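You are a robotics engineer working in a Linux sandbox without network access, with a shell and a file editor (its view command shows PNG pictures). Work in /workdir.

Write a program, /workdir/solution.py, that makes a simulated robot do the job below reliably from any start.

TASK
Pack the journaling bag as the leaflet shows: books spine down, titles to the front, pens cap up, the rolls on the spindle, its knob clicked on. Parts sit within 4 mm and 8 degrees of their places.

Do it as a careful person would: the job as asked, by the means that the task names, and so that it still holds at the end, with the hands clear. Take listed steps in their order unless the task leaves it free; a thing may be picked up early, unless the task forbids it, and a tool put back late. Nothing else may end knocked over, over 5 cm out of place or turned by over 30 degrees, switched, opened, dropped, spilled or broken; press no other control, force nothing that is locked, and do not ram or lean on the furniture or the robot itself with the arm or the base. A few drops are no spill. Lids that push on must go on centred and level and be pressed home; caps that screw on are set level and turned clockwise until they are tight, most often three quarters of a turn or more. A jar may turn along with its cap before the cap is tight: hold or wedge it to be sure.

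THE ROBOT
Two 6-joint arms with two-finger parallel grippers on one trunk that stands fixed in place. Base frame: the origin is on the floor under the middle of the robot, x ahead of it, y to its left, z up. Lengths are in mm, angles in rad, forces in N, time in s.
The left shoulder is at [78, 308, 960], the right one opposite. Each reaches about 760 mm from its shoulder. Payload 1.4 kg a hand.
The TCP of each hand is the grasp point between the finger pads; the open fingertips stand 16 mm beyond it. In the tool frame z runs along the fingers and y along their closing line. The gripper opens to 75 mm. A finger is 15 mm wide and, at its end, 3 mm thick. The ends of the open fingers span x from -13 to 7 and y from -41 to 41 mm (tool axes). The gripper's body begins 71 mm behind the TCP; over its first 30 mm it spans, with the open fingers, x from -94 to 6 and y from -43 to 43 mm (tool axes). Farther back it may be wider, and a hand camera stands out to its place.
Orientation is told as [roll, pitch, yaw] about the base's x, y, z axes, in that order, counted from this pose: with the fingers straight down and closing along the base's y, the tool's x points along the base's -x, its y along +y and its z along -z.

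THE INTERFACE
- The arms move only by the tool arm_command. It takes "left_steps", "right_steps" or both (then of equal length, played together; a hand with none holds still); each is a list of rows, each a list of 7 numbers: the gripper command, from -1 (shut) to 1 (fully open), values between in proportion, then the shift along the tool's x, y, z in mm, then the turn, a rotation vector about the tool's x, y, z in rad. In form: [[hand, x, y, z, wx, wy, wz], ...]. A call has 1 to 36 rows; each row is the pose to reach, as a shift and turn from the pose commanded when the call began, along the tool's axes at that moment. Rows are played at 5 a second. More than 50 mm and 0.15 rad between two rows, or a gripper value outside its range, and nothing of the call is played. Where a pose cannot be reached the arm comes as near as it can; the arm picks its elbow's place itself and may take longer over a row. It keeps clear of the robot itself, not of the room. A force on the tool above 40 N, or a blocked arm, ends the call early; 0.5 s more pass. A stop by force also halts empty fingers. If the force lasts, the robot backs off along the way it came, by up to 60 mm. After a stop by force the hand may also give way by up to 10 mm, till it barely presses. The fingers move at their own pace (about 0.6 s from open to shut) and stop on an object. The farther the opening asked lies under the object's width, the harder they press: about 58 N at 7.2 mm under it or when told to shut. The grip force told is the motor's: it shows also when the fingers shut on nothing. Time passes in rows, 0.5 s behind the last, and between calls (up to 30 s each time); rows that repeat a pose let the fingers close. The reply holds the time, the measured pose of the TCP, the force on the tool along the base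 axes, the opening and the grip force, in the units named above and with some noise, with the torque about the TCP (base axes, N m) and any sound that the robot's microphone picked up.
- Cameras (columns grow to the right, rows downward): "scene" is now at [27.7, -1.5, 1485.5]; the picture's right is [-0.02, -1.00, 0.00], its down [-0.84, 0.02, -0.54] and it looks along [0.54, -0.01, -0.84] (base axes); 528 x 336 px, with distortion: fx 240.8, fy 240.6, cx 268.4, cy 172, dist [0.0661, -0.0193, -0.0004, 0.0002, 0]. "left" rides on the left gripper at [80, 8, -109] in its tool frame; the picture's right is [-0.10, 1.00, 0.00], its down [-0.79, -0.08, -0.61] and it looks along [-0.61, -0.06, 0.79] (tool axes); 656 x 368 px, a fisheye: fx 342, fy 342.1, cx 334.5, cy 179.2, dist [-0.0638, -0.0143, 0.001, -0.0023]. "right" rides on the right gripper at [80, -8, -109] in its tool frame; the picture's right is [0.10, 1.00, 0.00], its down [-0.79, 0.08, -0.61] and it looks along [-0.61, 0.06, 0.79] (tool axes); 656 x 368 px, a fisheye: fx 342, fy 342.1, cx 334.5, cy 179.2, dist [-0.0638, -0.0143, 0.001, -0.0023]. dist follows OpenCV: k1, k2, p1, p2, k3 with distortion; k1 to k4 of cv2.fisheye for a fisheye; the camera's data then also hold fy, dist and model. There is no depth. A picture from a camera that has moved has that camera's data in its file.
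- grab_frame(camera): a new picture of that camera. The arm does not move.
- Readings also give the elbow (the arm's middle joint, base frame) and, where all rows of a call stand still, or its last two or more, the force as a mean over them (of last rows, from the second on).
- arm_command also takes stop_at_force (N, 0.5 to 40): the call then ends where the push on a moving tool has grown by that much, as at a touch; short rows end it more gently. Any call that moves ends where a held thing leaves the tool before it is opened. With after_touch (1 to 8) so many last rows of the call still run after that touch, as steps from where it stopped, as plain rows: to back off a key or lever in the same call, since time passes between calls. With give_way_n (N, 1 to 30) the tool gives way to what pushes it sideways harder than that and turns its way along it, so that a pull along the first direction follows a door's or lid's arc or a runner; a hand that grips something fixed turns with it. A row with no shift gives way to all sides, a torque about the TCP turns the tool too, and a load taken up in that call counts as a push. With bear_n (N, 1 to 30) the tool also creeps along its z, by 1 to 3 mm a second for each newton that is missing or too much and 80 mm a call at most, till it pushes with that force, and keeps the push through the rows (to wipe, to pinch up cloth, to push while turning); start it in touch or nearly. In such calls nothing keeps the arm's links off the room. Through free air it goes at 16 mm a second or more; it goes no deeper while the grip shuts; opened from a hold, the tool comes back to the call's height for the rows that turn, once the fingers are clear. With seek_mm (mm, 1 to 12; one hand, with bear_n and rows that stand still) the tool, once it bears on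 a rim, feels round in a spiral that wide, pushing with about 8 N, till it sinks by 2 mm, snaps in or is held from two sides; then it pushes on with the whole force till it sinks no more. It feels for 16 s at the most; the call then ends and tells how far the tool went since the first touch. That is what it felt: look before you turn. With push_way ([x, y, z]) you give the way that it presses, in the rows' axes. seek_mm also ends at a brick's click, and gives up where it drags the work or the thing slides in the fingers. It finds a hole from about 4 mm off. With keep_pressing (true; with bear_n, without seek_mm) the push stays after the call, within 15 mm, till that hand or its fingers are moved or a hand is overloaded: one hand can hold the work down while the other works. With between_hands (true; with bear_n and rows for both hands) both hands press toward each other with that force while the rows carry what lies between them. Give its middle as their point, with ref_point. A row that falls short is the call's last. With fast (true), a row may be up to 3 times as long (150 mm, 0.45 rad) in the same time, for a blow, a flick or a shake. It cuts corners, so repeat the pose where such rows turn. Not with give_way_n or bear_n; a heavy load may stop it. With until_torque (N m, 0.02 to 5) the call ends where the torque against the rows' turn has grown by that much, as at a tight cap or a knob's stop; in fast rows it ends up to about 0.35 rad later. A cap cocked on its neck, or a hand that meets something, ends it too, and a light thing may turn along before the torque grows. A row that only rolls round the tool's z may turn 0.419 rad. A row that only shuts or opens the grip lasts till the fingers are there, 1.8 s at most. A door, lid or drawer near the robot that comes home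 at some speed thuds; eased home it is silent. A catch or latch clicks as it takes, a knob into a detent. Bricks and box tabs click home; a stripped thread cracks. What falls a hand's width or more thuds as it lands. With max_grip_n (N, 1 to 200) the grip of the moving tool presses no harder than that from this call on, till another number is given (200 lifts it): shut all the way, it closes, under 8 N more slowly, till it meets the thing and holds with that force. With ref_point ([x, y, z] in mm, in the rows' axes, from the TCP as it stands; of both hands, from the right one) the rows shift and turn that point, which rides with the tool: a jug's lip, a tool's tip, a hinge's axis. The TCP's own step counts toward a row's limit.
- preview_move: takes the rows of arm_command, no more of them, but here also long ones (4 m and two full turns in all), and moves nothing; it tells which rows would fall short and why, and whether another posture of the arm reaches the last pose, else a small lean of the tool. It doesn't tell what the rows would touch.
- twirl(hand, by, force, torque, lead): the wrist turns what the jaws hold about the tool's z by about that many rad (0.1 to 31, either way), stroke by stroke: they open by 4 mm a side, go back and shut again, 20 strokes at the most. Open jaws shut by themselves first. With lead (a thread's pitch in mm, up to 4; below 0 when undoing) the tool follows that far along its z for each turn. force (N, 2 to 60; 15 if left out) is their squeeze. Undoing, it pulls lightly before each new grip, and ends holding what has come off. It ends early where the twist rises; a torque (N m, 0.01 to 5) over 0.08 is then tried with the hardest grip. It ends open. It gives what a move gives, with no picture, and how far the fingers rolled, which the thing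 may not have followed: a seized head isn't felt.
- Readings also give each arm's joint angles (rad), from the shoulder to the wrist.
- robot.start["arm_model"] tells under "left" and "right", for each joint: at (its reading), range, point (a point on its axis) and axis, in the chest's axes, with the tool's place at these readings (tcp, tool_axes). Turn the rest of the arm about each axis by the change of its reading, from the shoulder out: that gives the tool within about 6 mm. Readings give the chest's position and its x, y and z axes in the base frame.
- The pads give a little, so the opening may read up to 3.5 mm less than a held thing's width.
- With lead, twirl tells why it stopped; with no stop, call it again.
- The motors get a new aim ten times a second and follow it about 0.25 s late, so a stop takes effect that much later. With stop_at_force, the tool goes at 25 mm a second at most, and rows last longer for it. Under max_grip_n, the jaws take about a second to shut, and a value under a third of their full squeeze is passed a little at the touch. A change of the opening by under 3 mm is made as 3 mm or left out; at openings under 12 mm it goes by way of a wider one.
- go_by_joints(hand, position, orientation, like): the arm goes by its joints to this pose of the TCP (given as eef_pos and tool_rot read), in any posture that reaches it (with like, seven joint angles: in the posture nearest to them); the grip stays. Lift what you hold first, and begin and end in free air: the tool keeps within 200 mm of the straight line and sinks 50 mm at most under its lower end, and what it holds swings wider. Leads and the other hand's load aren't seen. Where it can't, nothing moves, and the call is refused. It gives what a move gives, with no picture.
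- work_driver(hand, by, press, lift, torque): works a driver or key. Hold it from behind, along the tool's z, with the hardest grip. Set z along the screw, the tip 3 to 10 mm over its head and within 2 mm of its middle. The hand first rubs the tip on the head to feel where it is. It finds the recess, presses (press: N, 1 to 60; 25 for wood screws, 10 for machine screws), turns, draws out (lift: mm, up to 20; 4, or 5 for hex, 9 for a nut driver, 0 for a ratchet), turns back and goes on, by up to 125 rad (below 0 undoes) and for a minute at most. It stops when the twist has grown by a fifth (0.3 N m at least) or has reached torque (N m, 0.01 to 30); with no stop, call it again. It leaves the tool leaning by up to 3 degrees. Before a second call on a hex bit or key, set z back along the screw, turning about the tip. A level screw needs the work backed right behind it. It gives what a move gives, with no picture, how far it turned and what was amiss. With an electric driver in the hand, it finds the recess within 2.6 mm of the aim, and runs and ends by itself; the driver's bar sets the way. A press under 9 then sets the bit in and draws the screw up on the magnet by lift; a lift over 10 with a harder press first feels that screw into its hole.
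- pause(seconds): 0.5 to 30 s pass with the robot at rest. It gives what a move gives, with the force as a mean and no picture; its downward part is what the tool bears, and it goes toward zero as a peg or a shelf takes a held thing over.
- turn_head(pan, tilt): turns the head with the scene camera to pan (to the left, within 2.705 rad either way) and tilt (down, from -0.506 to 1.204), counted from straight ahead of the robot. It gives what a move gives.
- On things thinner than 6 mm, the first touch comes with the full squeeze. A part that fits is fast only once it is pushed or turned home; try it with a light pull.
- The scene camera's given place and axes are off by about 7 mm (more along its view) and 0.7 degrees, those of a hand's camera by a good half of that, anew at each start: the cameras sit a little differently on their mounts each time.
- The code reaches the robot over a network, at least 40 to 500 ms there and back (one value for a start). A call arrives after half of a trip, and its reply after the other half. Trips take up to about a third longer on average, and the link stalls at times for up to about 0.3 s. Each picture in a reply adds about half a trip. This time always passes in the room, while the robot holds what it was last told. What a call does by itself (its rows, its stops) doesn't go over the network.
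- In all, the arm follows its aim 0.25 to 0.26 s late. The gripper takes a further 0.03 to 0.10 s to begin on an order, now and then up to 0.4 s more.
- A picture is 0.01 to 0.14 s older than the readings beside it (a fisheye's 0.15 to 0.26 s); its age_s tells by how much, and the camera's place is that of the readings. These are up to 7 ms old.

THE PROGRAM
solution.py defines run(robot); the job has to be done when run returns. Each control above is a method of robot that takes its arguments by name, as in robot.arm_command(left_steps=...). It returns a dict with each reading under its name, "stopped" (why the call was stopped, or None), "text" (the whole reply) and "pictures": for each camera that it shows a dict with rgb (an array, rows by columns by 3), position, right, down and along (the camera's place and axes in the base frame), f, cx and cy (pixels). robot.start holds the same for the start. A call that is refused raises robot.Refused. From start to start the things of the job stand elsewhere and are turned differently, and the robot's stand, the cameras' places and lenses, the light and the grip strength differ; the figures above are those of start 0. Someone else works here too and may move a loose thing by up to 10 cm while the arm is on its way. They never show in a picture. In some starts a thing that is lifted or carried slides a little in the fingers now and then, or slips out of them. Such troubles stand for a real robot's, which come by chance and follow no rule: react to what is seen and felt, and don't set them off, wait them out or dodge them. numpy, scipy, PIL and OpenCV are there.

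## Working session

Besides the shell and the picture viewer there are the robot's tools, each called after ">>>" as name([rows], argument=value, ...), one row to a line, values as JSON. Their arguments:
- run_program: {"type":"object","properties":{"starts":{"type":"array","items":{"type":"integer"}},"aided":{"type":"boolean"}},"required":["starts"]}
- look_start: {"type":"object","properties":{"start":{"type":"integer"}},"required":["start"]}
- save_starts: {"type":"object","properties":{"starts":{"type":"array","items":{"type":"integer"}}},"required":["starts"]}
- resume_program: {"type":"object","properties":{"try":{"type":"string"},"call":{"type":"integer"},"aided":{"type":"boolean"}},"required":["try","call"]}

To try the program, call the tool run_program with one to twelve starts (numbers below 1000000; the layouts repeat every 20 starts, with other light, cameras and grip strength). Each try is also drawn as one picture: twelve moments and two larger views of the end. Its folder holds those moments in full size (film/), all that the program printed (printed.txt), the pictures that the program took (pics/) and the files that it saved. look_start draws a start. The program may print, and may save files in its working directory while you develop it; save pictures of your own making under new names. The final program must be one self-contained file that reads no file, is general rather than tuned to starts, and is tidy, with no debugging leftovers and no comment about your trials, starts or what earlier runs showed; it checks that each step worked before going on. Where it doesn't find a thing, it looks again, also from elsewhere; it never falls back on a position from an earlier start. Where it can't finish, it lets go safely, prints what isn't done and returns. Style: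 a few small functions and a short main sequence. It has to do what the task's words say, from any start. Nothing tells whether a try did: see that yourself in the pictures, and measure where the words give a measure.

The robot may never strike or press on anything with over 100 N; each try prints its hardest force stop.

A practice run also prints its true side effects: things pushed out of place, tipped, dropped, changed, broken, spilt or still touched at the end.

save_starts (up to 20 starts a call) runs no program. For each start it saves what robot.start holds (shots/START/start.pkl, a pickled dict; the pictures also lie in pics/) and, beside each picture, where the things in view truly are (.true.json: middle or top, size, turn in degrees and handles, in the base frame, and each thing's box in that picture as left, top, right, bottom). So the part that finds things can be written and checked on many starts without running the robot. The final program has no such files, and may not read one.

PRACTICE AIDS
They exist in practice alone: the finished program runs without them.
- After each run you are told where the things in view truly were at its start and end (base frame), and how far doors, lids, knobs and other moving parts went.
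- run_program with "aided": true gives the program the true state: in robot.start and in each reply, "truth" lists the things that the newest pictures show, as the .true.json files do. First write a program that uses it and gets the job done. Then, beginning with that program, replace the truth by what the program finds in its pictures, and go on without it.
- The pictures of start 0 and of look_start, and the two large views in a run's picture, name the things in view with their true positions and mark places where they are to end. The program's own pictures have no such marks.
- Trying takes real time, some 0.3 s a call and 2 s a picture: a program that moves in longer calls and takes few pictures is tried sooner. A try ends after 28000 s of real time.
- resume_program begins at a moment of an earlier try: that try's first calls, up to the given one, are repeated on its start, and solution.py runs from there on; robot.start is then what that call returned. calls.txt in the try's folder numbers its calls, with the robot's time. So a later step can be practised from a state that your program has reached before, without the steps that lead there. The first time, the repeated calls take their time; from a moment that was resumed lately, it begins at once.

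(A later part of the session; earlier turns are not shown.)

```bash
cd /workdir; cat src/p1_geometry.py src/p2_solids.py src/p3_things.py
```

```text
"""Pack the journaling bag as its leaflet shows.

Every thing is a small model of convex solids. The models' outlines are fitted to the camera
pictures, and one Kalman filter keeps the places of the things together with the errors of the
arms and cameras. Each part is looked at, gripped, measured in the hand, set into its place and
looked at again. Lengths are in mm, angles in rad; poses are 4 x 4 matrices.
"""
import functools
import itertools
from dataclasses import dataclass

import cv2
import numpy as np
from scipy.spatial import ConvexHull, cKDTree
from scipy.spatial.transform import Rotation

TABLE_Z = 750.0
DOWN = np.diag([-1.0, 1.0, -1.0, 1.0])      # the tool's axes with the fingers straight down
inverse = np.linalg.inv


# ---------------------------------------------------------------- poses and kinematics

def shift(x=0.0, y=0.0, z=0.0):
    x, y, z = np.broadcast_arrays(x, y, z)
    pose = np.tile(np.eye(4), x.shape + (1, 1))
    pose[..., :3, 3] = np.stack([x, y, z], -1)
    return pose


def spin(axis, angle):
    """The turn about the x (0), y (1) or z (2) axis."""
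    angle = np.asarray(angle, float)
    pose = np.tile(np.eye(4), angle.shape + (1, 1))
    i, j = (axis + 1) % 3, (axis + 2) % 3
    pose[..., i, i] = pose[..., j, j] = np.cos(angle)
    pose[..., j, i], pose[..., i, j] = np.sin(angle), -np.sin(angle)
    return pose


def pose_of(step):
    """The pose for a shift and a rotation vector, six numbers."""
    step = np.asarray(step, float)
    pose = shift(step[..., 0], step[..., 1], step[..., 2])
    pose[..., :3, :3] = Rotation.from_rotvec(step[..., 3:]).as_matrix()
    return pose


def step_of(pose):
    return np.concatenate([pose[..., :3, 3], Rotation.from_matrix(pose[..., :3, :3]).as_rotvec()], -1)


def apply(pose, points):
    return np.asarray(points, float) @ np.swapaxes(pose[..., :3, :3], -1, -2) + pose[..., None, :3, 3]


def skew(v):
    return np.cross(np.eye(3), np.asarray(v)[..., None, :])


def adjoint(pose):
    """Carries a small step in the pose's own frame over into the frame it is given in."""
    turn = pose[:3, :3]
    return np.block([[turn, skew(pose[:3, 3]) @ turn], [np.zeros((3, 3)), turn]])


def unit(v):
    return v / (np.linalg.norm(v, axis=-1, keepdims=True) + 1e-12)


def heading(pose):
    return np.arctan2(pose[..., 1, 0], pose[..., 0, 0])


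def on_table(x, y, yaw):
    return shift(x, y, TABLE_Z) @ spin(2, yaw)


SHOULDER, UPPER_ARM, FOREARM, WRIST = 20.0, 264.0, (245.0, 60.0), 74.0
WRIST_IN_TOOL = np.array([-44.0, 0.0, -166.3])


def arm_base(side):
    return shift(60.0, -300.0 * side, 960.0)


def link_frames(side, q):
    """Shoulder, elbow, wrist and tool frames for six joint angles; side is 1 for the right arm."""
    q = np.moveaxis(np.asarray(q, float), -1, 0)
    shoulder = arm_base(side) @ spin(2, side * q[0]) @ shift(SHOULDER) @ spin(1, q[1])
    elbow = shoulder @ shift(z=UPPER_ARM) @ spin(1, q[2] - np.pi / 2)
    wrist = elbow @ shift(FOREARM[0], 0, FOREARM[1]) @ spin(1, q[3] - np.pi / 2)
    tool = (wrist @ shift(z=-WRIST) @ spin(0, side * (np.pi / 2 - q[4])) @ spin(2, -side * q[5])
            @ DOWN @ shift(*-WRIST_IN_TOOL))
    return shoulder, elbow, wrist, tool


def forward(side, q):
    return link_frames(side, q)[-1]


def backward(side, tool):
    """The joint angles, elbow up, for a tool pose; the elbow is straight where it is out of reach."""
    tool = inverse(arm_base(side)) @ tool
    wrist = apply(tool, [WRIST_IN_TOOL])[..., 0, :]
    azimuth = np.arctan2(wrist[..., 1], wrist[..., 0])
    turn = spin(2, -azimuth) @ tool @ DOWN
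    pitch = np.arctan2(turn[..., 0, 2], turn[..., 2, 2])
    out = np.hypot(wrist[..., 0], wrist[..., 1]) - SHOULDER + WRIST * np.sin(pitch)
    up = wrist[..., 2] + WRIST * np.cos(pitch)
    fore = np.hypot(*FOREARM)
    bend = np.arccos(np.clip((out ** 2 + up ** 2 - UPPER_ARM ** 2 - fore ** 2) / (2 * UPPER_ARM * fore), -1, 1))
    shoulder = np.arctan2(out, up) - np.arctan2(fore * np.sin(bend), UPPER_ARM + fore * np.cos(bend))
    elbow = bend + np.arctan2(FOREARM[1], FOREARM[0])
    return np.stack([side * azimuth, shoulder, elbow, pitch - shoulder - elbow + np.pi,
                     np.pi / 2 + side * np.arcsin(np.clip(turn[..., 1, 2], -1, 1)),
                     -side * np.arctan2(turn[..., 1, 0], turn[..., 1, 1])], -1)


# ---------------------------------------------------------------- solids and shapes

def box(length, width, low, high, x=0.0, y=0.0):
    return np.array(list(itertools.product((x - length / 2, x + length / 2), (y - width / 2, y + width / 2),
                                           (low, high))))


def drum(diameter, low, high, x=0.0, y=0.0):
    angle = np.linspace(0, 2 * np.pi, 24, endpoint=False)
    ring = np.c_[np.cos(angle), np.sin(angle)] * diameter * 0.503 + (x, y)
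    return np.vstack([np.c_[ring, np.full(24, z)] for z in (low, high)])


def hull(*corner_sets):
    return np.vstack(corner_sets)


class Solid:
    """A convex body of one colour, less the convex holes that are cut out of it."""

    def __init__(self, corners, colour, *holes):
        self.colour, self.holes = np.array(colour, float), holes
        body = ConvexHull(corners)
        self.corners, self.triangles = body.points[body.vertices], body.points[body.simplices]
        self.low, self.high, self.round = corners.min(0), corners.max(0), len(self.corners) > 24
        self.centre = (self.low + self.high) / 2
        self.radius = np.linalg.norm(corners - self.centre, axis=1).max()
        self.planes, face = np.unique(body.equations.round(5) + 0.0, axis=0, return_inverse=True)
        face = face.ravel()
        i, k = np.nonzero(face[:, None] < face[body.neighbors])
        start, end = self.triangles[i, (k + 1) % 3], self.triangles[i, (k + 2) % 3]
        counts = np.ceil(np.linalg.norm(end - start, axis=1) / 1.5).astype(int)
        edge = np.repeat(np.arange(len(i)), counts)
        share = np.concatenate([(np.arange(n) + 0.5) / n for n in counts])[:, None]
        run = (end - start)[edge]
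        sides = self.planes[face[i], :3], self.planes[face[body.neighbors[i, k]], :3]
        # Each row: a point on an edge, the piece of edge it stands for, the normals of the two faces.
        self.edges = np.stack([start[edge] + share * run, run / counts[edge, None], sides[0][edge], sides[1][edge]], 1)

    def span(self, eye, rays):
        """Where rays enter and leave the body, and the normals of the faces there."""
        slope = rays @ self.planes[:, :3].T + 1e-12
        reach = -(self.planes @ np.append(eye, 1)) / slope
        enter, leave = np.where(slope < 0, reach, 0), np.where(slope > 0, reach, np.inf)
        return enter.max(1), leave.min(1), self.planes[enter.argmax(1), :3], self.planes[leave.argmin(1), :3]

    def cast(self, eye, rays):
        """Distance, colour and normal of what the rays hit."""
        depth, leave, normal, _ = self.span(eye, rays)
        colour = np.tile(self.colour, (len(rays), 1))
        for hole in self.holes:
            near = np.flatnonzero(toward(hole, eye, rays))
            first, last, _, wall = hole.span(eye, rays[near])
            inside = (first <= depth[near]) & (depth[near] < last)
            near = near[inside]
            depth[near], colour[near], normal[near] = last[inside], hole.colour, -wall[inside]
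        return np.where(depth < leave, depth, np.inf), colour, normal

    def moved(self, pose):
        return Solid(apply(pose, self.corners), self.colour, *[hole.moved(pose) for hole in self.holes])

    def outside(self, points):
        """How far points lie outside the body; less than zero within it."""
        return (points @ self.planes[:, :3].T + self.planes[:, 3]).max(1)

    def skin(self, gap):
        """Points all over the surface, about `gap` apart."""
        points = []
        for a, b, c in self.triangles:
            n = int(np.linalg.norm([a - b, b - c, c - a], axis=1).max() / gap * 1.5) + 1
            i, j = np.triu_indices(n + 1)
            points.append(a + np.outer(i, b - a) / n + np.outer(n - j, c - a) / n)
        points = np.vstack(points)
        points = points[np.unique((points / gap).round(), axis=0, return_index=True)[1]]
        for hole in self.holes:
            points = points[hole.outside(points) > 0]
        return points


def toward(body, eye, rays):
    """Which rays pass through the sphere round a solid or shape."""
    offset = body.centre - eye
    room = offset @ offset - body.radius ** 2
    return rays @ offset > (np.sqrt(room) if room > 0 else -np.inf)


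class Shape:
    """A set of solids in one frame."""

    def __init__(self, *solids):
        self.solids = solids
        corners = np.vstack([solid.corners for solid in solids])
        self.low, self.high, self.round = corners.min(0), corners.max(0), all(solid.round for solid in solids)
        self.centre = (self.low + self.high) / 2
        self.radius = np.linalg.norm(corners - self.centre, axis=1).max()
        mouths = [hole.edges[hole.edges[:, 0, 2] > hole.corners[:, 2].max() - 1e-3] for solid in solids for hole in solid.holes]
        self.edges = np.vstack([solid.edges for solid in solids] + mouths)
        self.mouth = np.arange(len(self.edges)) >= len(self.edges) - sum(map(len, mouths))

    def skin(self):
        return np.vstack([solid.skin(2.5) for solid in self.solids])

    def contours(self, eye):
        """The edges that may show from a place: the solids' outlines and the mouths of their holes."""
        facing = np.einsum('nij,nj->ni', self.edges[:, 2:], eye - self.edges[:, 0]) > 0
        return self.edges[(facing[:, 0] != facing[:, 1]) | self.mouth, :2]


def cast(scene, eye, rays):
    """Distance and colour of what rays hit first: the table, or one of the scene's shapes at their poses."""
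    depth = np.minimum((TABLE_Z - 2 - eye[2]) / np.minimum(rays[:, 2], -1e-6), 3000.0)
    colour = np.tile(TABLE_COLOUR, (len(rays), 1))
    for shape, pose in scene:
        own_eye, own_rays = (eye - pose[:3, 3]) @ pose[:3, :3], rays @ pose[:3, :3]
        passing = np.flatnonzero(toward(shape, own_eye, own_rays))
        for solid in shape.solids if len(passing) else ():
            near = passing[toward(solid, own_eye, own_rays[passing])]
            if len(near):
                distance, paint, normal = solid.cast(own_eye, own_rays[near])
                hit = distance < depth[near]
                light = 0.78 + 0.22 * normal[hit] @ pose[2, :3]
                depth[near[hit]], colour[near[hit]] = distance[hit], paint[hit] * light[:, None]
    return depth, colour


# ---------------------------------------------------------------- what the things look like

TABLE_COLOUR = np.array([98.0, 71.0, 59.0])
WHITE, CREAM, WOOD, LEATHER = (215, 212, 208), (205, 198, 170), (185, 138, 85), (160, 128, 92)
FELT, CANVAS, SHADE, STEEL = (118, 126, 114), (190, 188, 180), (30, 32, 28), (66, 68, 74)
DECK_Z, RIM_Z, FLOOR_Z = 56.0, 85.0, 10.0
STAND_Z = 38.0
SPINDLE = (85.2, 33.3)
# Cuts through a finger: z, x of its far edge, y of its inner and outer face.
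FINGER = [(16, -6, 0.3, 3.3), (-9, -25, 0.3, 7.4), (-50, -64, 3.6, 24), (-63, -64, 4.6, 24)]

# name: length, thickness, height, colour, y of its slot in the bag, y of its slot in the rack
BOOKS = {'ticket album': (125, 10, 80, (140, 105, 165), 1.4, -57), 'pocket diary': (140, 12, 92, (205, 115, 65), 18.8, -19),
         'sketchbook': (148, 14, 105, (45, 120, 120), 38.1, 19), 'travel journal': (160, 16, 120, (100, 75, 65), 59.4, 57)}
ROLLS = {'teal roll': (35, 135, 130), 'cream roll': (205, 195, 155), 'black roll': (45, 43, 43)}
# name: colour, place in the block; in the bag they stand in this order from the left
PENS = {'red pen': ((185, 45, 48), (0, 23)), 'orange pen': ((200, 105, 35), (-52, 69)), 'green pen': ((65, 150, 75), (52, -23)),
        'blue pen': ((35, 75, 175), (0, 69)), 'purple pen': ((120, 65, 165), (52, 23))}
PEN_HOLES = [(-108.0 + 30 * i, -25.7) for i in range(5)]


def bag_shape():
    holes = [box(length + 3, width + 2, FLOOR_Z, DECK_Z + 0.01, -43, y) for length, width, _, _, y, _ in BOOKS.values()]
    holes += [drum(13.8, FLOOR_Z, DECK_Z + 0.01, *at) for at in PEN_HOLES]
    holes += [drum(21.6, FLOOR_Z, DECK_Z + 0.01, 103.5, -18.8)]
    holes += [box(length, width, FLOOR_Z, DECK_Z + 0.01, x, y) for length, width, x, y in (
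        (27.7, 5.4, 53.7, -25.7), (24, 14, -98, -51.6), (32, 18, -38, -51.6), (20, 20, 23.8, -51.6), (38, 19, 87.6, -51.6))]
    rim = [apply(shift(x, y, RIM_Z) @ spin(axis, np.pi / 2), drum(5, -half, half))
           for x, y, axis, half in ((0, -73, 1, 130), (0, 73, 1, 130), (-131.5, 0, 0, 71), (131.5, 0, 0, 71))]
    return Shape(Solid(box(265.5, 147, 0, RIM_Z), CANVAS, Solid(box(261, 144, 3, RIM_Z + 0.01), CANVAS)),
                 Solid(box(261, 144, 3, DECK_Z), FELT, *[Solid(hole, SHADE) for hole in holes]),
                 *[Solid(rod, LEATHER) for rod in rim],
                 Solid(hull(drum(26.6, DECK_Z, 99, *SPINDLE), drum(22, 99, 102, *SPINDLE)), (215, 170, 115)),
                 Solid(drum(7.5, 102, 111, *SPINDLE), (215, 170, 115)),
                 Solid(box(44, 0.6, 41, 67, 0, -73.8), (125, 62, 32)))


def rack_shape():
    slots = [Solid(box(length + 3, width + 2, 6, STAND_Z + 0.01, 0, y), (50, 38, 25)) for length, width, _, _, _, y in BOOKS.values()]
    return Shape(Solid(box(180, 152, 0, STAND_Z), WOOD, *slots))


def block_shape():
    pockets = [drum(14.5, 6, STAND_Z + 0.01, *at) for _, at in PENS.values()] + [drum(22, 18, STAND_Z + 0.01, 0, -23)]
    pockets += [box(length, width, 18, STAND_Z + 0.01, x, y) for length, width, x, y in (
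        (28, 6, -52, 23), (24, 14, -52, -69), (32, 18, -52, -23), (20, 20, 0, -69), (38, 19, 52, -69))]
    return Shape(Solid(box(160, 175, 0, STAND_Z), WOOD, *[Solid(pocket, (70, 55, 40)) for pocket in pockets]))


def book_shape(length, width, height, colour):
    covers = [Solid(box(length, 1.5, 0, height, 0, side * (width - 1.5) / 2), colour) for side in (-1, 1)]
    return Shape(*covers, Solid(box(length, width - 3, 0, 2), colour),
                 Solid(box(length - 4, width - 3, 2, height - 1.5), CREAM),
                 Solid(box(length, 0.3, height - 15, height - 10, 0, -width / 2), (55, 52, 50)),
                 Solid(box(22, 0.3, height * 0.2, height * 0.76, -length * 0.22, -width / 2), CREAM))


def roll_shape(colour):
    return Shape(Solid(drum(41, 0, 15), colour, Solid(drum(33, -0.01, 15.01), CREAM)),
                 Solid(drum(33, 0, 15), CREAM, Solid(drum(30, -0.01, 15.01), (130, 125, 112))))


def pen_shape(colour):
    return Shape(Solid(drum(11.8, 0, 88), WHITE), Solid(drum(12, 66, 70), colour),
                 Solid(hull(drum(12.7, 88, 133), drum(9.5, 133, 135)), colour))


@functools.lru_cache(maxsize=8)
def gripper_shape(side, opening):
    """The fingers and the palm in the tool's axes; side is 1 for the right hand."""
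    solids = [Solid(box(100, 100, -101, -70, -44), STEEL), Solid(box(86, 59, -70, -63, -37, -side * (opening / 2 - 5.5)), STEEL)]
    for way in (-1, 1):
        cuts = [[(x, way * (y + opening / 2), z) for x in (6, far) for y in faces] for z, far, *faces in FINGER]
        solids += [Solid(hull(lower, upper), STEEL) for lower, upper in zip(cuts, cuts[1:])]
    return Shape(*solids)


def part_shapes():
    shapes = {name: book_shape(*book[:4]) for name, book in BOOKS.items()}
    shapes.update({name: roll_shape(colour) for name, colour in ROLLS.items()})
    shapes.update({name: pen_shape(colour) for name, (colour, _) in PENS.items()})
    return shapes | {
        'knob': Shape(Solid(drum(37, 0, 3.5), (100, 68, 48)), Solid(drum(17.5, 3.5, 18), (108, 66, 42))),
        'paste stick': Shape(Solid(drum(19, 0, 61), (70, 130, 60)), Solid(hull(drum(20, 61, 84), drum(18, 84, 85)), WHITE)),
        'eraser': Shape(Solid(box(21.6, 11.6, 0, 42), (35, 70, 140)), Solid(box(20.4, 10.8, 42, 60), WHITE)),
        'correction roller': Shape(Solid(box(29, 15, 0, 51), (205, 165, 25)),
                                   Solid(hull(box(25, 11.5, 51, 52), box(8, 11.5, 71, 72)), WHITE)),
        'peg stamp': Shape(Solid(box(18, 18, 0, 60), (205, 160, 105)), Solid(drum(12, 60, 60.6), (135, 50, 42))),
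        'ink pad': Shape(Solid(box(35.4, 16.4, 0, 54), (185, 48, 42)), Solid(box(26, 16.8, 23, 46), WHITE)),
        'ruler': Shape(Solid(box(25.6, 3.6, 0, 150), (215, 200, 150)))}


def homes():
    """Where the parts that come in the rack or the block stand in it."""
    places = {name: ('rack', shift(0, book[5], 6)) for name, book in BOOKS.items()}
    places.update({name: ('block', shift(*at, 6)) for name, (_, at) in PENS.items()})
    return places | {'ruler': ('block', shift(-52, 23, 6)), 'paste stick': ('block', shift(0, -23, 18)),
                     'eraser': ('block', shift(-52, -69, 18))}


@dataclass
class Place:
    """Where a part belongs in the bag, how deep it goes in there, and in how many turns it looks the same."""
    pose: np.ndarray
    depth: float
    turns: int


def sunk(x, y, depth, turns):
    return Place(shift(x, y, DECK_Z - depth), depth, turns)


def leaflet():
    """The parts' places, in the order of the leaflet's steps."""
    places = {name: sunk(-43, book[4], DECK_Z - FLOOR_Z, 1) for name, book in BOOKS.items()}
    places.update({name: Place(shift(*SPINDLE, DECK_Z + 15 * i), 46 - 15 * i, 24) for i, name in enumerate(ROLLS)})
    places.update({'knob': Place(shift(*SPINDLE, 102), 9, 24), 'eraser': sunk(-98, -51.6, 20, 1),
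                   'correction roller': sunk(-38, -51.6, 20, 2), 'peg stamp': sunk(23.8, -51.6, 20, 4),
                   'ink pad': sunk(87.6, -51.6, 20, 2), 'paste stick': sunk(103.5, -18.8, 30, 24),
                   'ruler': sunk(53.7, -25.7, DECK_Z - FLOOR_Z, 1)})
    return places | {name: sunk(*at, DECK_Z - FLOOR_Z, 24) for name, at in zip(PENS, PEN_HOLES)}
```

```bash
cd /workdir; cat src/p4_belief.py src/p5_vision.py
```

```text
# ---------------------------------------------------------------- what is known, and how well

def sigmas(along, up, tip, turn):
    """Standard deviations of a pose: sideways, upward, tipping and turning."""
    return np.array([along, along, up, tip, tip, turn], float)


def covariance(spread):
    """A spread is a row of standard deviations, or a matrix whose columns are such steps."""
    root = np.diag(spread) if np.ndim(spread) == 1 else spread
    return root @ root.T


class Belief:
    """A Kalman filter over the errors of all nodes: arms, cameras and things."""

    def __init__(self):
        self.cov, self.nodes = np.zeros((0, 0)), []

    def enrol(self, node, spread):
        count = len(self.cov)
        self.cov = np.pad(self.cov, (0, len(spread)))
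        self.nodes.append(node)
        slots = np.arange(count, count + len(spread))
        self.fade(slots, spread)
        return slots

    def fade(self, slots, spread, keep=0.0):
        """Keep only a share of what is known of some numbers."""
        self.cov[slots] *= keep
        self.cov[:, slots] *= keep
        self.loosen(slots, np.sqrt(1 - keep ** 2) * np.asarray(spread))

    def loosen(self, slots, spread):
        self.cov[np.ix_(slots, slots)] += covariance(spread)

    def spread_of(self, slope):
        return slope @ self.cov @ slope.T

    def fuse(self, slope, info, pull, final=True):
        """Take in a measurement of `slope @ errors`, given as information matrix and vector.
        One that isn't final only moves the estimates."""
        link = self.cov @ slope.T
        gain = link @ inverse(np.eye(len(info)) + info @ slope @ link)
        if final:
            self.cov -= gain @ info @ link.T
            self.cov = (self.cov + self.cov.T) / 2
        for node in self.nodes:
            node.absorb(gain[node.slots] @ pull)


class Node:
    """A frame with an uncertain pose on its carrier, or in the room where it has none."""

    def __init__(self, belief, local, spread, carrier=None):
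        self.belief, self.local, self.carrier = belief, local, carrier
        self.slots = belief.enrol(self, spread)

    @property
    def pose(self):
        return self.local if self.carrier is None else self.carrier.pose @ self.local

    def slope(self):
        """How the pose, in its own axes, depends on the belief's errors."""
        slope = np.zeros((6, len(self.belief.cov)))
        slope[:, self.slots] = np.eye(6)
        return slope if self.carrier is None else slope + adjoint(inverse(self.local)) @ self.carrier.slope()

    def slope_from(self, other):
        return self.slope() - adjoint(inverse(self.pose) @ other.pose) @ other.slope()

    def absorb(self, step):
        self.local = self.local @ pose_of(step)

    def put(self, local, spread, carrier=None):
        self.local, self.carrier = local, carrier
        self.belief.fade(self.slots, spread)

    def loosen(self, spread):
        self.belief.loosen(self.slots, spread)


class Thing(Node):
    """A node with a shape; its origin lies under its middle, with x along its length and y to its back."""

    def __init__(self, belief, name, shape):
        super().__init__(belief, np.eye(4), np.zeros(6))
        self.name, self.shape, self.found = name, shape, False

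    def put(self, local, spread, carrier=None):
        super().put(local, spread, carrier)
        self.found = True


class ArmModel:
    """Where a tool truly is for its joint readings. The unknowns are joint offsets, the base's
    place, sag under gravity, play in the first joint and a small rest that changes along the way."""
    WANDER = np.array([0.5, 0.5, 0.5, 0.003, 0.003, 0.003])
    SPREAD = np.r_[[0.035] * 6, 4, 4, 4, 0.02, 0.02, 0.01, [0.015] * 4, 0.002, WANDER]

    def __init__(self, belief, side):
        self.belief, self.side = belief, side
        self.errors = np.zeros(len(self.SPREAD))
        self.errors[16] = -0.0027
        self.slots = belief.enrol(self, self.SPREAD)
        self.joints, self.swing, self.pose = None, 0.0, None

    def true_pose(self, joints, errors=None):
        errors = self.errors if errors is None else errors
        shoulder, elbow, wrist, tool = link_frames(self.side, joints)
        hand = apply(tool, [(-44, 0, -100)])[..., 0, :]
        outward = spin(2, self.side * joints[..., 0])[..., :3, :2]
        out = [np.einsum('...i,...ij->...j', p - arm_base(self.side)[:3, 3], outward)
               for p in (elbow[..., :3, 3], wrist[..., :3, 3], hand)]
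        levers = np.stack([out[0][..., 0] + out[2][..., 0], out[2][..., 0] - out[0][..., 0],
                           out[2][..., 0] - out[1][..., 0], out[2][..., 1]], -1) / (700, 400, 200, 200)
        bent = joints + errors[..., :6]
        bent[..., 1:5] += levers * errors[..., 12:16]
        bent[..., 0] += self.swing * errors[..., 16]
        base = arm_base(self.side)
        return base @ pose_of(errors[..., 6:12]) @ inverse(base) @ forward(self.side, bent) @ pose_of(errors[..., 17:])

    def joints_for(self, pose):
        """The joint readings at which the tool truly has this pose."""
        aim = pose
        for _ in range(4):
            joints = backward(self.side, aim)
            aim = forward(self.side, joints) @ inverse(self.true_pose(joints)) @ pose
        return backward(self.side, aim)

    def read(self, reading):
        joints = backward(self.side, reading)
        if self.joints is not None:
            way = np.linalg.norm(step_of(inverse(forward(self.side, self.joints)) @ reading) * (1, 1, 1, 200, 200, 200))
            keep = np.exp(-max(way - 0.3, 0) / 150)
            self.errors[17:] *= keep
            self.belief.fade(self.slots[17:], self.WANDER, keep)
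            self.swing = np.clip(self.swing + (joints[0] - self.joints[0]) / 0.0027, -1, 1)
        self.joints, self.pose = joints, self.true_pose(joints)

    def slope(self):
        nudges = np.diag(self.SPREAD * 1e-3)
        slope = np.zeros((6, len(self.belief.cov)))
        slope[:, self.slots] = step_of(inverse(self.pose) @ self.true_pose(self.joints, self.errors + nudges)).T / nudges.diagonal()
        return slope

    def absorb(self, step):
        self.errors += step
        self.pose = self.true_pose(self.joints)


# ---------------------------------------------------------------- fitting outlines to pictures

TONE_AXES = np.array([[0.3, 1.8, 0.9], [0.5, -1.8, 0.9], [0.2, 0.0, -1.8]], np.float32)
MODEL_ERROR = np.diag(np.square([0.12, 0.12, 0.25, 0.002, 0.002, 0.001]))
RANDOM = np.random.default_rng(0)


def tone(rgb):
    """Brightness and two colour differences; their contrasts don't depend on exposure or colour cast."""
    return np.log(np.asarray(rgb, np.float32) + 12) @ TONE_AXES


def lookup(image, pixels):
    pixels = pixels.astype(np.float32)
    rows = pixels.reshape(-1, pixels.shape[-2], 2)
    values = [cv2.remap(image, rows[i:i + 30000], None, cv2.INTER_LINEAR, borderMode=cv2.BORDER_REPLICATE)
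              for i in range(0, len(rows), 30000)]
    return np.concatenate(values).reshape(pixels.shape[:-1] + image.shape[2:])


def given_pose(picture):
    pose = shift(*picture['position'])
    pose[:3, :3] = Rotation.from_matrix(np.c_[picture['right'], picture['down'], picture['along']]).as_matrix()
    return pose


class View:
    """A picture with the pose it was taken from, made `shrink` times smaller."""

    def __init__(self, picture, pose, shrink=1):
        self.picture, self.pose, self.lens = picture, pose, np.array(picture['dist'], float)
        self.fisheye = picture['model'] == 'fisheye'
        self.focal = np.array([picture['f'], picture['fy']]) / shrink
        self.middle = (np.array([picture['cx'], picture['cy']]) + 0.5) / shrink - 0.5
        rgb = cv2.resize(np.asarray(picture['rgb'], np.float32), None, fx=1 / shrink, fy=1 / shrink, interpolation=cv2.INTER_AREA)
        self.size = np.array(rgb.shape[1::-1])
        self.rgb = cv2.GaussianBlur(rgb, (0, 0), 0.6)
        self.tones, self.soft_tones = tone(self.rgb), cv2.GaussianBlur(tone(rgb), (0, 0), 1.1)

    def project(self, points):
        """The pixels of points given in the camera's axes."""
        across, k = np.linalg.norm(points[..., :2], axis=-1, keepdims=True) + 1e-9, self.lens
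        angle = np.arctan2(across, points[..., 2:])
        if self.fisheye:
            radius = angle * np.polyval([k[3], k[2], k[1], k[0], 1], np.minimum(angle, 1.2) ** 2)
        else:
            radius = np.tan(np.minimum(angle, 1.2))
            radius = radius * np.polyval([k[4], k[1], k[0], 1], np.minimum(radius, 1.8) ** 2)
        return points[..., :2] / across * radius * self.focal + self.middle

    def depth_map(self, scene):
        """How far the nearest of the scene's shapes is at and round each pixel."""
        angles = np.linspace(0, 1.05, 50)
        radii = (self.project(np.c_[np.sin(angles), 0 * angles, np.cos(angles)]) - self.middle)[:, 0] / self.focal[0]
        grid = np.stack(np.meshgrid(*[(np.arange(n) + 0.5) * size / n - 0.5 for n, size in zip((164, 92), self.size)]), -1)
        grid = (grid.reshape(-1, 2) - self.middle) / self.focal
        angle = np.interp(np.linalg.norm(grid, axis=1), radii, angles)[:, None]
        rays = np.c_[unit(grid) * np.sin(angle), np.cos(angle)] @ self.pose[:3, :3].T
        depth, colour = cast(scene, self.pose[:3, 3], rays)
        depth = np.where((colour == TABLE_COLOUR).all(1), 3000, depth).reshape(92, 164).astype(np.float32)
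        return cv2.resize(cv2.erode(depth, np.ones((3, 3))), tuple(self.size), interpolation=cv2.INTER_NEAREST)

    def shows(self, pixels, border=3):
        inside = ((pixels > border) & (pixels < self.size - 1 - border)).all(-1)
        return inside & (np.linalg.norm((pixels - self.middle) / self.focal, axis=-1) < (0.93 if self.fisheye else 2))


def dot(a, b):
    return np.einsum('...i,...i', a, b)


def agreement(inner, outer, own, expected):
    """From 0 to 1: how much the tones on both sides of an edge show the contrast expected there,
    or at least the thing's own tone against some other background."""
    seen, due = inner - outer, dot(expected, expected)
    power = dot(seen, seen)
    contrast = np.exp(-(power + due - 2 * dot(seen, expected)) / (0.15 + 0.9 * due))
    leeway = 1 / (np.float32([0.7, 0.1, 0.1]) + np.float32([0, 0.25, 0.25]) * dot(own[..., 1:], own[..., 1:])[..., None])
    colour = np.exp(-dot((inner - own) ** 2, leeway)) - np.exp(-dot((outer - own) ** 2, leeway))
    return power / (power + 0.003 + 0.03 * np.minimum(due, 1)) * np.maximum(contrast, 0.8 * colour)


class Outline:
    """The edges that a shape should show in a view, with the contrast expected across each."""

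    def __init__(self, view, shape, pose, scene=(), most=500):
        self.view, self.seen_as = view, inverse(view.pose) @ pose
        eye = inverse(self.seen_as)[:3, 3]
        points, runs = np.swapaxes(shape.contours(eye), 0, 1)
        pixels = self.project(points)
        along = self.project(points + runs) - pixels
        length = np.linalg.norm(along, axis=1) * view.shows(pixels)
        gap = max(2.5, length.sum() / most / 2)
        picked = np.diff(np.floor(np.cumsum(length) / gap), prepend=0) > 0
        points, runs, pixels, along = points[picked], runs[picked], pixels[picked], along[picked]
        normals = unit(along[:, ::-1] * (1, -1))
        aside = unit(np.cross(points - eye, runs))
        aside *= 1.5 / (((self.project(points + aside) - pixels) * normals).sum(1, keepdims=True) + 1e-9)
        sights = apply(pose, np.vstack([points, points + aside, points - aside])) - view.pose[:3, 3]
        depth, colour = cast([(shape, pose), *scene], view.pose[:3, 3], unit(sights))
        depth, tones = depth.reshape(3, -1), tone(colour).reshape(3, -1, 3)
        inward = np.where(depth[1] < depth[2], 1, -1).astype(np.float32)[:, None]
        own, expected = np.where(inward > 0, tones[1], tones[2]), (tones[1] - tones[2]) * inward
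        distance, normals = np.linalg.norm(points - eye, axis=1), normals * inward
        strength = np.linalg.norm(expected, axis=1)
        kept = (depth[0] > distance - 1) & (depth.min(0) > distance - 40) & (strength > 0.08)
        self.points, self.pixels, self.normals, self.expected = points[kept], pixels[kept], normals[kept], expected[kept]
        self.own, self.distance, self.weights = own[kept], distance[kept], np.tanh(strength[kept] / 0.4) * gap / 2.5
        self.length = self.weights.sum() * 2.5
        lens = np.stack([self.project(self.points + 0.1 * axis) - self.pixels for axis in np.eye(3)], -1) / 0.1
        self.slopes = np.concatenate([lens, -lens @ skew(self.points)], -1)     # pixels per step of the pose

    def project(self, points):
        return self.view.project(apply(self.seen_as, points))

    def moved(self, steps):
        return self.pixels.astype(np.float32) + np.tensordot(steps, self.slopes, (1, 2)).astype(np.float32)

    def rate(self, steps):
        """How well the picture bears out each edge after each of some steps of the pose."""
        pixels, aside = self.moved(steps), 1.7 * self.normals.astype(np.float32)
        inner, outer = lookup(self.view.soft_tones, pixels + aside), lookup(self.view.soft_tones, pixels - aside)
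        return agreement(inner, outer, self.own, self.expected)

    def match(self, step, reach):
        """How far the picture's edges lie from the outline after a step, and how like it they are."""
        along = np.arange(-reach - 1.5, reach + 1.6, 0.5)
        strips = self.moved(step[None])[0, :, None] + self.normals[:, None] * along[:, None]
        tones, rgb = lookup(self.view.tones, strips), lookup(self.view.rgb, strips)
        like = agreement(tones[:, 6:], tones[:, :-6], self.own[:, None], self.expected[:, None])
        rise = np.linalg.norm(rgb[:, 2:] - rgb[:, :-2], axis=-1)
        before, peak, after = rise[:, 1:-3], rise[:, 2:-2], rise[:, 3:-1]
        like = like * ((peak >= before) & (peak > after))
        best = np.arange(len(like)), (like * np.sqrt(peak) * np.exp(-(along[3:-3] / reach) ** 2)).argmax(1)
        fraction = (before - after)[best] / np.minimum((before + after - 2 * peak)[best], -1e-6)
        return along[3:-3][best[1]] + 0.25 * np.clip(fraction, -1, 1), like[best]


def align(view, shape, pose, spread, scene):
    """The step of the pose, within its covariance, after which the outline fits best."""
    values, vectors = np.linalg.eigh(spread)
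    root, best = vectors * np.sqrt(np.maximum(values, 0)), np.zeros(6)
    for scale in (1.4, 0.5, 0.2, 0.08):
        outline = Outline(view, shape, pose @ pose_of(root @ best), scene, most=200)
        if len(outline.weights) < 8:
            break
        effect = np.einsum('nij,ni->nj', outline.slopes, outline.normals) @ root * scale
        pixels = np.linalg.svd(effect, compute_uv=False) / np.sqrt(len(effect))
        if pixels[0] < 0.6:
            break
        tries = RANDOM.normal(size=(int(min(60 * np.prod(1 + pixels), 6000)), 6)) * scale
        tries[0] = 0
        fit = outline.rate(tries @ root.T) @ outline.weights / outline.weights.sum()
        best = best + tries[(fit - 0.003 * np.square(best + tries).sum(1)).argmax()]
    return root @ best


@dataclass
class Fit:
    """An outline's fit: the step to the pose seen, what the picture tells of that step, the share
    of the outline that was found, and the outline's length in pixels."""
    step: np.ndarray
    info: np.ndarray
    pull: np.ndarray
    quality: float
    length: float


def fit_outline(view, shape, pose, spread, scene):
    start = align(view, shape, pose, spread, scene)
    outline = Outline(view, shape, pose @ pose_of(start), scene)
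    if len(outline.weights) < 8:
        return Fit(start, np.zeros((6, 6)), np.zeros(6), 0.0, 0.0)
    effect, step = np.einsum('nij,ni->nj', outline.slopes, outline.normals), np.zeros(6)
    for reach in (3.0, 2.0, 1.5, 1.5):
        offsets, like = outline.match(step, reach)
        offsets = offsets + effect @ step
        for _ in range(3):
            miss = offsets - effect @ step
            weights = like / (1 + (miss / (0.3 * reach)) ** 2) / 0.6 ** 2
            info = effect.T * weights @ effect
            pull = effect.T * weights @ offsets + info @ start
            step = spread @ np.linalg.solve(np.eye(6) + info @ spread, pull) - start
    quality = like * np.exp(-miss ** 2) @ outline.weights / outline.weights.sum()
    damping = inverse(np.eye(6) + info @ MODEL_ERROR)
    return Fit(start + step, damping @ info, damping @ pull, quality, outline.length)


def search(view, shape, scene, region, turns, cell):
    """The best poses of a shape that stands on the table within a region (x from, to, y from, to),
    as a list of score and pose; what the scene hides is left out."""
    rows, columns = np.indices(view.size[::-1])
    hidden = view.depth_map(scene) * view.shows(np.stack([columns, rows], -1))
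    found = []
    for x, y in itertools.product(np.arange(region[0] + cell / 2, region[1] + cell / 2, cell),
                                  np.arange(region[2] + cell / 2, region[3] + cell / 2, cell)):
        middle = apply(inverse(view.pose), [(x, y, TABLE_Z)])
        if not view.shows(view.project(middle))[0]:
            continue
        ticks = np.linspace(-cell / 2, cell / 2, int(cell * view.focal[0] / np.linalg.norm(middle) / 2) + 2)
        shifts = np.stack(np.meshgrid(ticks, ticks, [0.0]), -1).reshape(-1, 3)
        for yaw in turns:
            outline = Outline(view, shape, on_table(x, y, yaw), most=80)
            if len(outline.weights) >= 8:
                steps = np.c_[shifts @ spin(2, yaw)[:3, :3], 0 * shifts]
                weights = (lookup(hidden, outline.moved(steps)) > outline.distance - 10) * outline.weights
                scores = (outline.rate(steps) * weights).sum(1) / (weights.sum(1) + 0.3 * outline.weights.sum() + 4)
                found.append((scores.max(), on_table(x, y, yaw) @ pose_of(steps[scores.argmax()])))
    return sorted(found, key=lambda entry: -entry[0])
```

```bash
cd /workdir; cat src/p6_arms.py src/p7_paths.py
```

```text
# ---------------------------------------------------------------- driving an arm

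JOINT_RANGE = np.array([[-2.5, -1.45, 0.42, -1.5, 0.1, -2.0], [2.9, 2.0, 2.9, 1.5, 3.04, 2.0]])
FRICTION = np.array([5, 14, 8, 7, 6, 6]) / 1000     # how far each joint trails its command
SHAKE = np.array([9, 25, 22, 16, 14, 16]) / 1000    # a swing that just overcomes it
WIDE_OPEN = 75.0
PAD = 8.0           # the middle of the finger pads lies this far beyond the TCP


def leeway(joints):
    """How far joint angles lie within their range."""
    return np.minimum(joints - JOINT_RANGE[0], JOINT_RANGE[1] - joints).min(-1)


def way_along(poses):
    """The way gone along a row of poses; a turn counts as at the end of a long lever."""
    steps = step_of(inverse(poses[:-1]) @ poses[1:])
    return np.r_[0, np.cumsum(np.maximum(np.linalg.norm(steps[:, :3], axis=1), 330 * np.linalg.norm(steps[:, 3:], axis=1)))]


class Arm(ArmModel):
    """An arm with its gripper and camera; `aim` holds the joint angles last commanded."""

    def __init__(self, robot, belief, name):
        super().__init__(belief, 1 if name == 'right' else -1)
        self.robot, self.name, self.held = robot, name, None
        self.note(robot.start)
        self.mount = inverse(forward(self.side, self.joints)) @ given_pose(robot.start['pictures'][name])
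        self.camera = Node(belief, self.mount, [2, 2, 4, 0.005, 0.005, 0.005], self)
        self.aim, self.asked, self.trail = self.joints, WIDE_OPEN, np.zeros(6)

    @property
    def shape(self):
        return gripper_shape(self.side, round(self.opening, 1))

    @property
    def meant(self):
        """The pose that the tool is meant to have."""
        return self.true_pose(self.aim - self.trail)

    def note(self, reply):
        reading = shift(*reply[self.name + '_eef_pos'])
        reading[:3, :3] = Rotation.from_euler('xyz', reply[self.name + '_tool_rot']).as_matrix()
        self.read(reading @ DOWN)
        self.reply, self.opening = reply, reply[self.name + '_gripper_width']
        self.force = np.array(reply[self.name + '_force'])

    def play(self, path, **options):
        """Command joint angles row by row. Tells whether all were played."""
        for rows in np.array_split(path, (len(path) + 35) // 36):
            steps = step_of(inverse(forward(self.side, self.aim)) @ forward(self.side, rows))
            steps = np.c_[np.full(len(rows), self.asked / WIDE_OPEN * 2 - 1), steps]
            self.note(self.robot.arm_command(**{self.name + '_steps': steps.tolist()}, **options))
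            self.aim = rows[-1]
            if self.reply['stopped']:
                self.aim, self.trail = self.joints, np.zeros(6)
                return False
        return True

    def paced(self, path, pace):
        """Rows along a path of joint angles, `pace` apart, that start and end gently."""
        path = np.vstack([self.aim - self.trail, path])
        way = way_along(forward(self.side, path)) + 1e-6 * np.arange(len(path))
        count = int(way[-1] / pace) + 3
        speed = np.minimum(np.minimum(np.arange(count), np.arange(count)[::-1]) + 1, 3)
        return np.stack([np.interp(np.cumsum(speed) / speed.sum() * way[-1], way, joint) for joint in path.T], 1)

    def follow(self, path, pace=32.0, **options):
        """Go along a path of joint angles, with each joint led by as much as it trails."""
        rows = self.paced(path, pace)
        leads = []
        for move in np.diff(np.vstack([self.aim - self.trail, rows]), axis=0):
            self.trail = np.clip(self.trail + 3 * move, -FRICTION, FRICTION)
            leads.append(self.trail)
        rows = rows + leads
        return self.play(np.vstack([rows, rows[-1]]), **options)

    def settle(self, goal, within, tries=2):
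        """Come to rest at some joint angles: a fading swing works the friction out of the joints.
        Gives the miss, measured at the foot of what is held."""
        point = [(0, 0, PAD) if self.held is None else self.held.local[:3, 3]]
        place = lambda joints: apply(forward(self.side, joints), point)[..., 0, :]
        signs = np.array(list(itertools.product([1], *[(-1, 1)] * 5)))
        swing = SHAKE * signs[np.linalg.norm(place(goal + signs * (SHAKE - FRICTION)) - place(goal), axis=1).argmin()]
        for _ in range(tries):
            miss = np.linalg.norm((place(self.joints) - place(goal)) * (1, 1, 0.4))
            if miss < within:
                break
            self.trail = np.zeros(6)
            self.play(goal + swing * (np.linspace(1, 0, 13) * (-1) ** np.arange(13))[:, None])
            # What is left after the swing is mostly sag under the load, so the aim counts as that much off.
            self.aim = self.aim + (self.joints - self.aim) * min(np.linalg.norm(place(self.joints) - place(goal)) / 3, 0.9)
        return np.linalg.norm((place(self.joints) - place(goal)) * (1, 1, 0.4))

    def set_grip(self, opening, **options):
        self.asked = float(np.clip(opening, 0, WIDE_OPEN))
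        self.play(np.tile(self.aim, (3, 1)), **options)

    def photo(self):
        picture = self.robot.grab_frame(camera=self.name)['pictures'][self.name]
        self.read(given_pose(picture) @ inverse(self.mount))
        return View(picture, self.camera.pose)


# ---------------------------------------------------------------- keeping clear of things

MARGIN = 22.0       # the room kept round the hand on its way
# Frame, low and high corner and rounding of the table, the robot's plate, its mast and its arms' feet.
FIXED = [(np.eye(4), (160, -2000, 0), (2000, 2000, TABLE_Z), 0), (np.eye(4), (-200, -450, 0), (160, 450, 870), 0),
         (np.eye(4), (-70, -50, 0), (30, 50, 1600), 50), *[(shift(60, y), (-55, -55, 0), (55, 55, 1000), 55) for y in (-300, 300)]]


def blocks_of(thing):
    """Boxes, some with rounded corners, that hold a thing; the bag's are its deck, walls and spindle."""
    bodies = thing.shape.solids[1:-1] if thing.name == 'bag' else [thing.shape]
    return [(thing.pose, body.low * (1, 1, 0), body.high, (body.high - body.low)[:2].min() / 2 * body.round) for body in bodies]


def clearance(balls, blocks):
    """The least room between sets of balls (x, y, z, radius) and blocks; more than 40 mm counts as 40."""
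    flat = balls.reshape(-1, 4).astype(np.float32)
    room = np.full(len(flat), 40.0)
    for pose, low, high, rounding in blocks:
        middle, half = apply(pose, [np.add(low, high) / 2])[0], np.subtract(high, low) / 2
        extent = np.abs(pose[:3, :3]) @ half + 40
        near = np.flatnonzero(flat[:, 2] - flat[:, 3] < middle[2] + extent[2])
        for axis in (1, 0):
            near = near[np.abs(flat[near, axis] - middle[axis]) - flat[near, 3] < extent[axis]]
        x, y, z = (np.abs((flat[near, :3] - middle) @ pose[:3, :3]) - half + (rounding, rounding, 0)).T
        aside = beyond(x, y) - rounding
        room[near] = np.minimum(room[near], beyond(aside, z) - flat[near, 3])
    return room.reshape(balls.shape[:-1]).min(-1, initial=40.0)


def beyond(a, b):
    """The distance from a corner, given those from its two faces."""
    return np.hypot(np.maximum(a, 0), np.maximum(b, 0)) + np.minimum(np.maximum(a, b), 0)


@functools.cache
def hand_balls(side, opening):
    """Balls that fill the fingers, the palm, the wrist and the camera, in the tool's axes."""
    balls = []
    for z in (14.5, 10, 4, -2, -9, -17, -26, -37, -50):
        far, inner, outer = [np.interp(-z, [-cut[0] for cut in FINGER], [cut[k] for cut in FINGER]) for k in (1, 2, 3)]
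        radius = (outer - inner) / 2
        balls += [(x, way * (opening / 2 + inner + radius), z, radius) for way in (-1, 1)
                  for x in np.linspace(far + radius, 6 - radius, int((6 - far) / (2 * radius + 3)) + 2)]
    balls += [(x, y, -83, 20) for x in (-76, -44, -12) for y in (-30, 0, 30)]
    balls += [(-44, 0, -125, 40), (-44, 0, -170, 45), (80, -8 * side, -115, 26), (40, 0, -130, 20)]
    return np.array(balls)


def carried(poses, balls):
    return np.concatenate([apply(poses, balls[:, :3]), np.broadcast_to(balls[:, 3:], poses.shape[:-2] + (len(balls), 1))], -1)


def arm_balls(arm, joints, opening, load=None):
    """Balls that fill the forearm, the hand and what it holds, for each set of joint angles."""
    _, elbow, wrist, _ = link_frames(arm.side, joints)
    hand = hand_balls(arm.side, round(opening))
    if load is not None:
        skin = load.shape.skin[::len(load.shape.skin) // 150 + 1]
        hand = np.vstack([hand, np.c_[apply(load.local, skin), np.zeros(len(skin))]])
    return np.concatenate([carried(arm.true_pose(joints), hand), carried(wrist, np.array([(0, 0, 0, 50), (0, 0, -50, 50)])),
                           carried(elbow, np.array([(x, 0, 60, 50) for x in (120, 180)]))], -2)


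def reach_for(arm, poses, pivot, leans):
    """Joint angles for tool poses, and how far each had to lean. Where the reach runs out, the tool
    leans outward about a pivot that rides with it, by the first of the leans that will do."""
    pivots = np.einsum('...ij,...j', poses[..., :3, :3], pivot) + poses[..., :3, 3]
    outward = shift(*pivots.T) @ spin(2, np.arctan2(*(pivots - arm_base(arm.side)[:3, 3]).T[1::-1]))
    joints, leant = np.full((len(poses), 6), 9.0), np.zeros(len(poses))
    for lean in leans:
        short = np.flatnonzero(leeway(joints) < 0)
        if len(short):
            tried = arm.joints_for(outward[short] @ spin(1, -lean) @ inverse(outward[short]) @ poses[short])
            better = leeway(tried) > leeway(joints[short]) - 1e-9
            joints[short[better]], leant[short[better]] = tried[better], lean
    return joints, leant


def column(arm, pose, heights):
    """Joint angles for the tool at some heights above a pose; it leans about the foot of what it holds."""
    pivot = (0, 0, PAD) if arm.held is None else arm.held.local[:3, 3]
    joints, _ = reach_for(arm, shift(z=np.array(heights, float)) @ pose, pivot, np.linspace(0, 1, 30) ** 2)
    return np.clip(joints, *JOINT_RANGE)


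def route(arm, goal, blocks):
    """A path of joint angles up as far as needed, across, and down toward a tool pose for as long
    as there is room all round."""
    heights = np.arange(0, 300, 10.0)
    ends = [column(arm, pose, heights) for pose in (arm.meant, goal)]
    rooms = [clearance(arm_balls(arm, end, arm.asked, arm.held), blocks) for end in ends]
    free = [np.flatnonzero(room >= min(MARGIN, room.max())) for room in rooms]
    best = -np.inf, None
    for up, down in sorted(itertools.product(*[np.r_[levels[::3], levels[-1]] for levels in free]), key=sum):
        across = np.linspace(ends[0][up], ends[1][down], int(np.abs(ends[0][up] - ends[1][down]).max() / 0.04) + 2)
        room = clearance(arm_balls(arm, across, arm.asked, arm.held), blocks).min()
        if room > best[0]:
            best = room, np.vstack([ends[0][:up], across, ends[1][free[1][0]:down][::-1]])
        if room >= MARGIN:
            break
    return best[1]


def vantage(arm, target, distance, blocks, used=()):
    """A tool pose that points at a target from a distance, if possible from above and unlike those used."""
    slants = np.radians([0, 12, 24, 36, 48, 60])[:, None, None]
    ways, rolls = np.radians(np.arange(0, 360, 30))[:, None], np.radians(np.arange(0, 360, 20))
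    poses = (shift(*target) @ spin(2, ways) @ spin(1, slants) @ spin(2, rolls) @ DOWN @ shift(z=-distance)).reshape(-1, 4, 4)
    joints = arm.joints_for(poses)
    poses, joints = poses[leeway(joints) > 0.03], joints[leeway(joints) > 0.03]
    if not len(poses):
        return None
    eyes = apply(poses, [arm.mount[:3, 3]])[:, 0]
    sights = np.linspace(target, eyes, 30, axis=1)[:, 3:]
    costs = 4 * (1 + poses[:, 2, 2]) + 0.1 * joints[:, 5] ** 2
    costs += np.maximum(MARGIN + 5 - clearance(arm_balls(arm, joints, WIDE_OPEN), blocks), 0)
    costs += 1.5 * (clearance(np.pad(sights, ((0, 0), (0, 0), (0, 1))), blocks[1:]) < 3)
    for pose in used:
        costs += 2 * np.exp(-np.square(eyes - apply(pose, [arm.mount[:3, 3]])).sum(1) / 130 ** 2)
    return poses[costs.argmin()] if costs.min() < 12 else None


# ---------------------------------------------------------------- choosing how to hold a part

@dataclass
class Grips:
    """Ways to hold a part: the tool's poses in the part's axes, the widths gripped, and how awkward each is."""
    poses: np.ndarray
    widths: np.ndarray
    costs: np.ndarray


@functools.cache
def grips_for(shape):
    poses, widths, costs = [], [], []
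    height, skin = shape.high[2], shape.skin[::len(shape.skin) // 600 + 1]
    depths = [depth for depth in (9, 14, 22, 35, 50) if depth < height - 25] or [4]
    for turn, depth in itertools.product(spin(2, np.arange(1 if shape.round else 4) * np.pi / 2), depths):
        length, width, _ = np.ptp(apply(inverse(turn), shape.edges[shape.edges[:, 0, 2] > height - depth - 9, 0]), axis=0)
        for aside, tilt in itertools.product(np.unique(np.linspace(-1, 1, 5) * (length > 60) * (length / 2 - 14)),
                                             np.radians(np.arange(-90, 91, 7.5)) if width < 45 else ()):
            pose = turn @ shift(aside, 0, height - depth) @ spin(1, tilt) @ DOWN @ shift(z=-PAD)
            x, _, z = apply(inverse(pose), skin).T
            if ((z < -55) & (x > -102) & (x < 14)).any() or (np.hypot(x - 80, z + 115) < 34).any():
                continue
            foot = apply(inverse(pose), [(0, 0, 0)])[0]
            unseen = length < 60 and (80 - foot[0]) / (109 + foot[2]) < 0.17
            poses.append(pose), widths.append(width)
            costs.append(1.5 * tilt ** 2 + (aside / 55) ** 2 + 0.4 * (depth < 14) + depth / 150 + 1.5 * unseen + 0.5 * (width > 1.2 * length))
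    return Grips(np.array(poses), np.array(widths), np.array(costs))


def rate_holds(arm, grips, poses, blocks, depth, slack, gaps=None):
    """For each grip: what it costs to hold a part at the best of some poses, `depth` down in a hole,
    with the fingers `slack` wider; that pose; and the gap by which the hand has to stay above it.
    With gaps the part is set down, without it is picked up."""
    tools = (poses[None] @ grips.poses[:, None]).reshape(-1, 4, 4)
    feet, widths = np.repeat(inverse(grips.poses)[:, :3, 3], len(poses), 0), np.repeat(grips.widths.round(), len(poses))
    leans = np.array([0, 0.025, 0.05, 0.075]) * (3 if gaps is None and depth == 0 else 1)
    pivots, gaps = (np.array([0, 0, PAD]), [0]) if gaps is None else (feet, gaps)
    above, _ = reach_for(arm, shift(z=depth + 10.0) @ tools, feet, [0, leans[-1] + 0.04])
    costs = np.full((len(tools), len(gaps)), np.inf)
    for k, gap in enumerate(gaps):
        joints, lean = reach_for(arm, shift(z=gap) @ tools, pivots, leans)
        for width in np.unique(widths):
            able = (leeway(joints) >= 0) & (leeway(above) >= 0) & (widths == width)
            if able.any():
                balls = arm_balls(arm, joints[able], width + slack)
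                room = np.where(clearance(balls, blocks[:1]) > 0, clearance(balls, blocks[1:]), -1)
                costs[able, k] = (np.exp((4 - room) / 3) + 30 * (room < 0) + gap / 12 + 2.5 * lean[able] / leans[-1]
                                  + np.exp(-leeway(joints[able]) / 0.08))
    costs = costs.reshape(len(grips.poses), -1)
    return costs.min(1), poses[costs.argmin(1) // len(gaps)], np.array(gaps)[costs.argmin(1) % len(gaps)]
```

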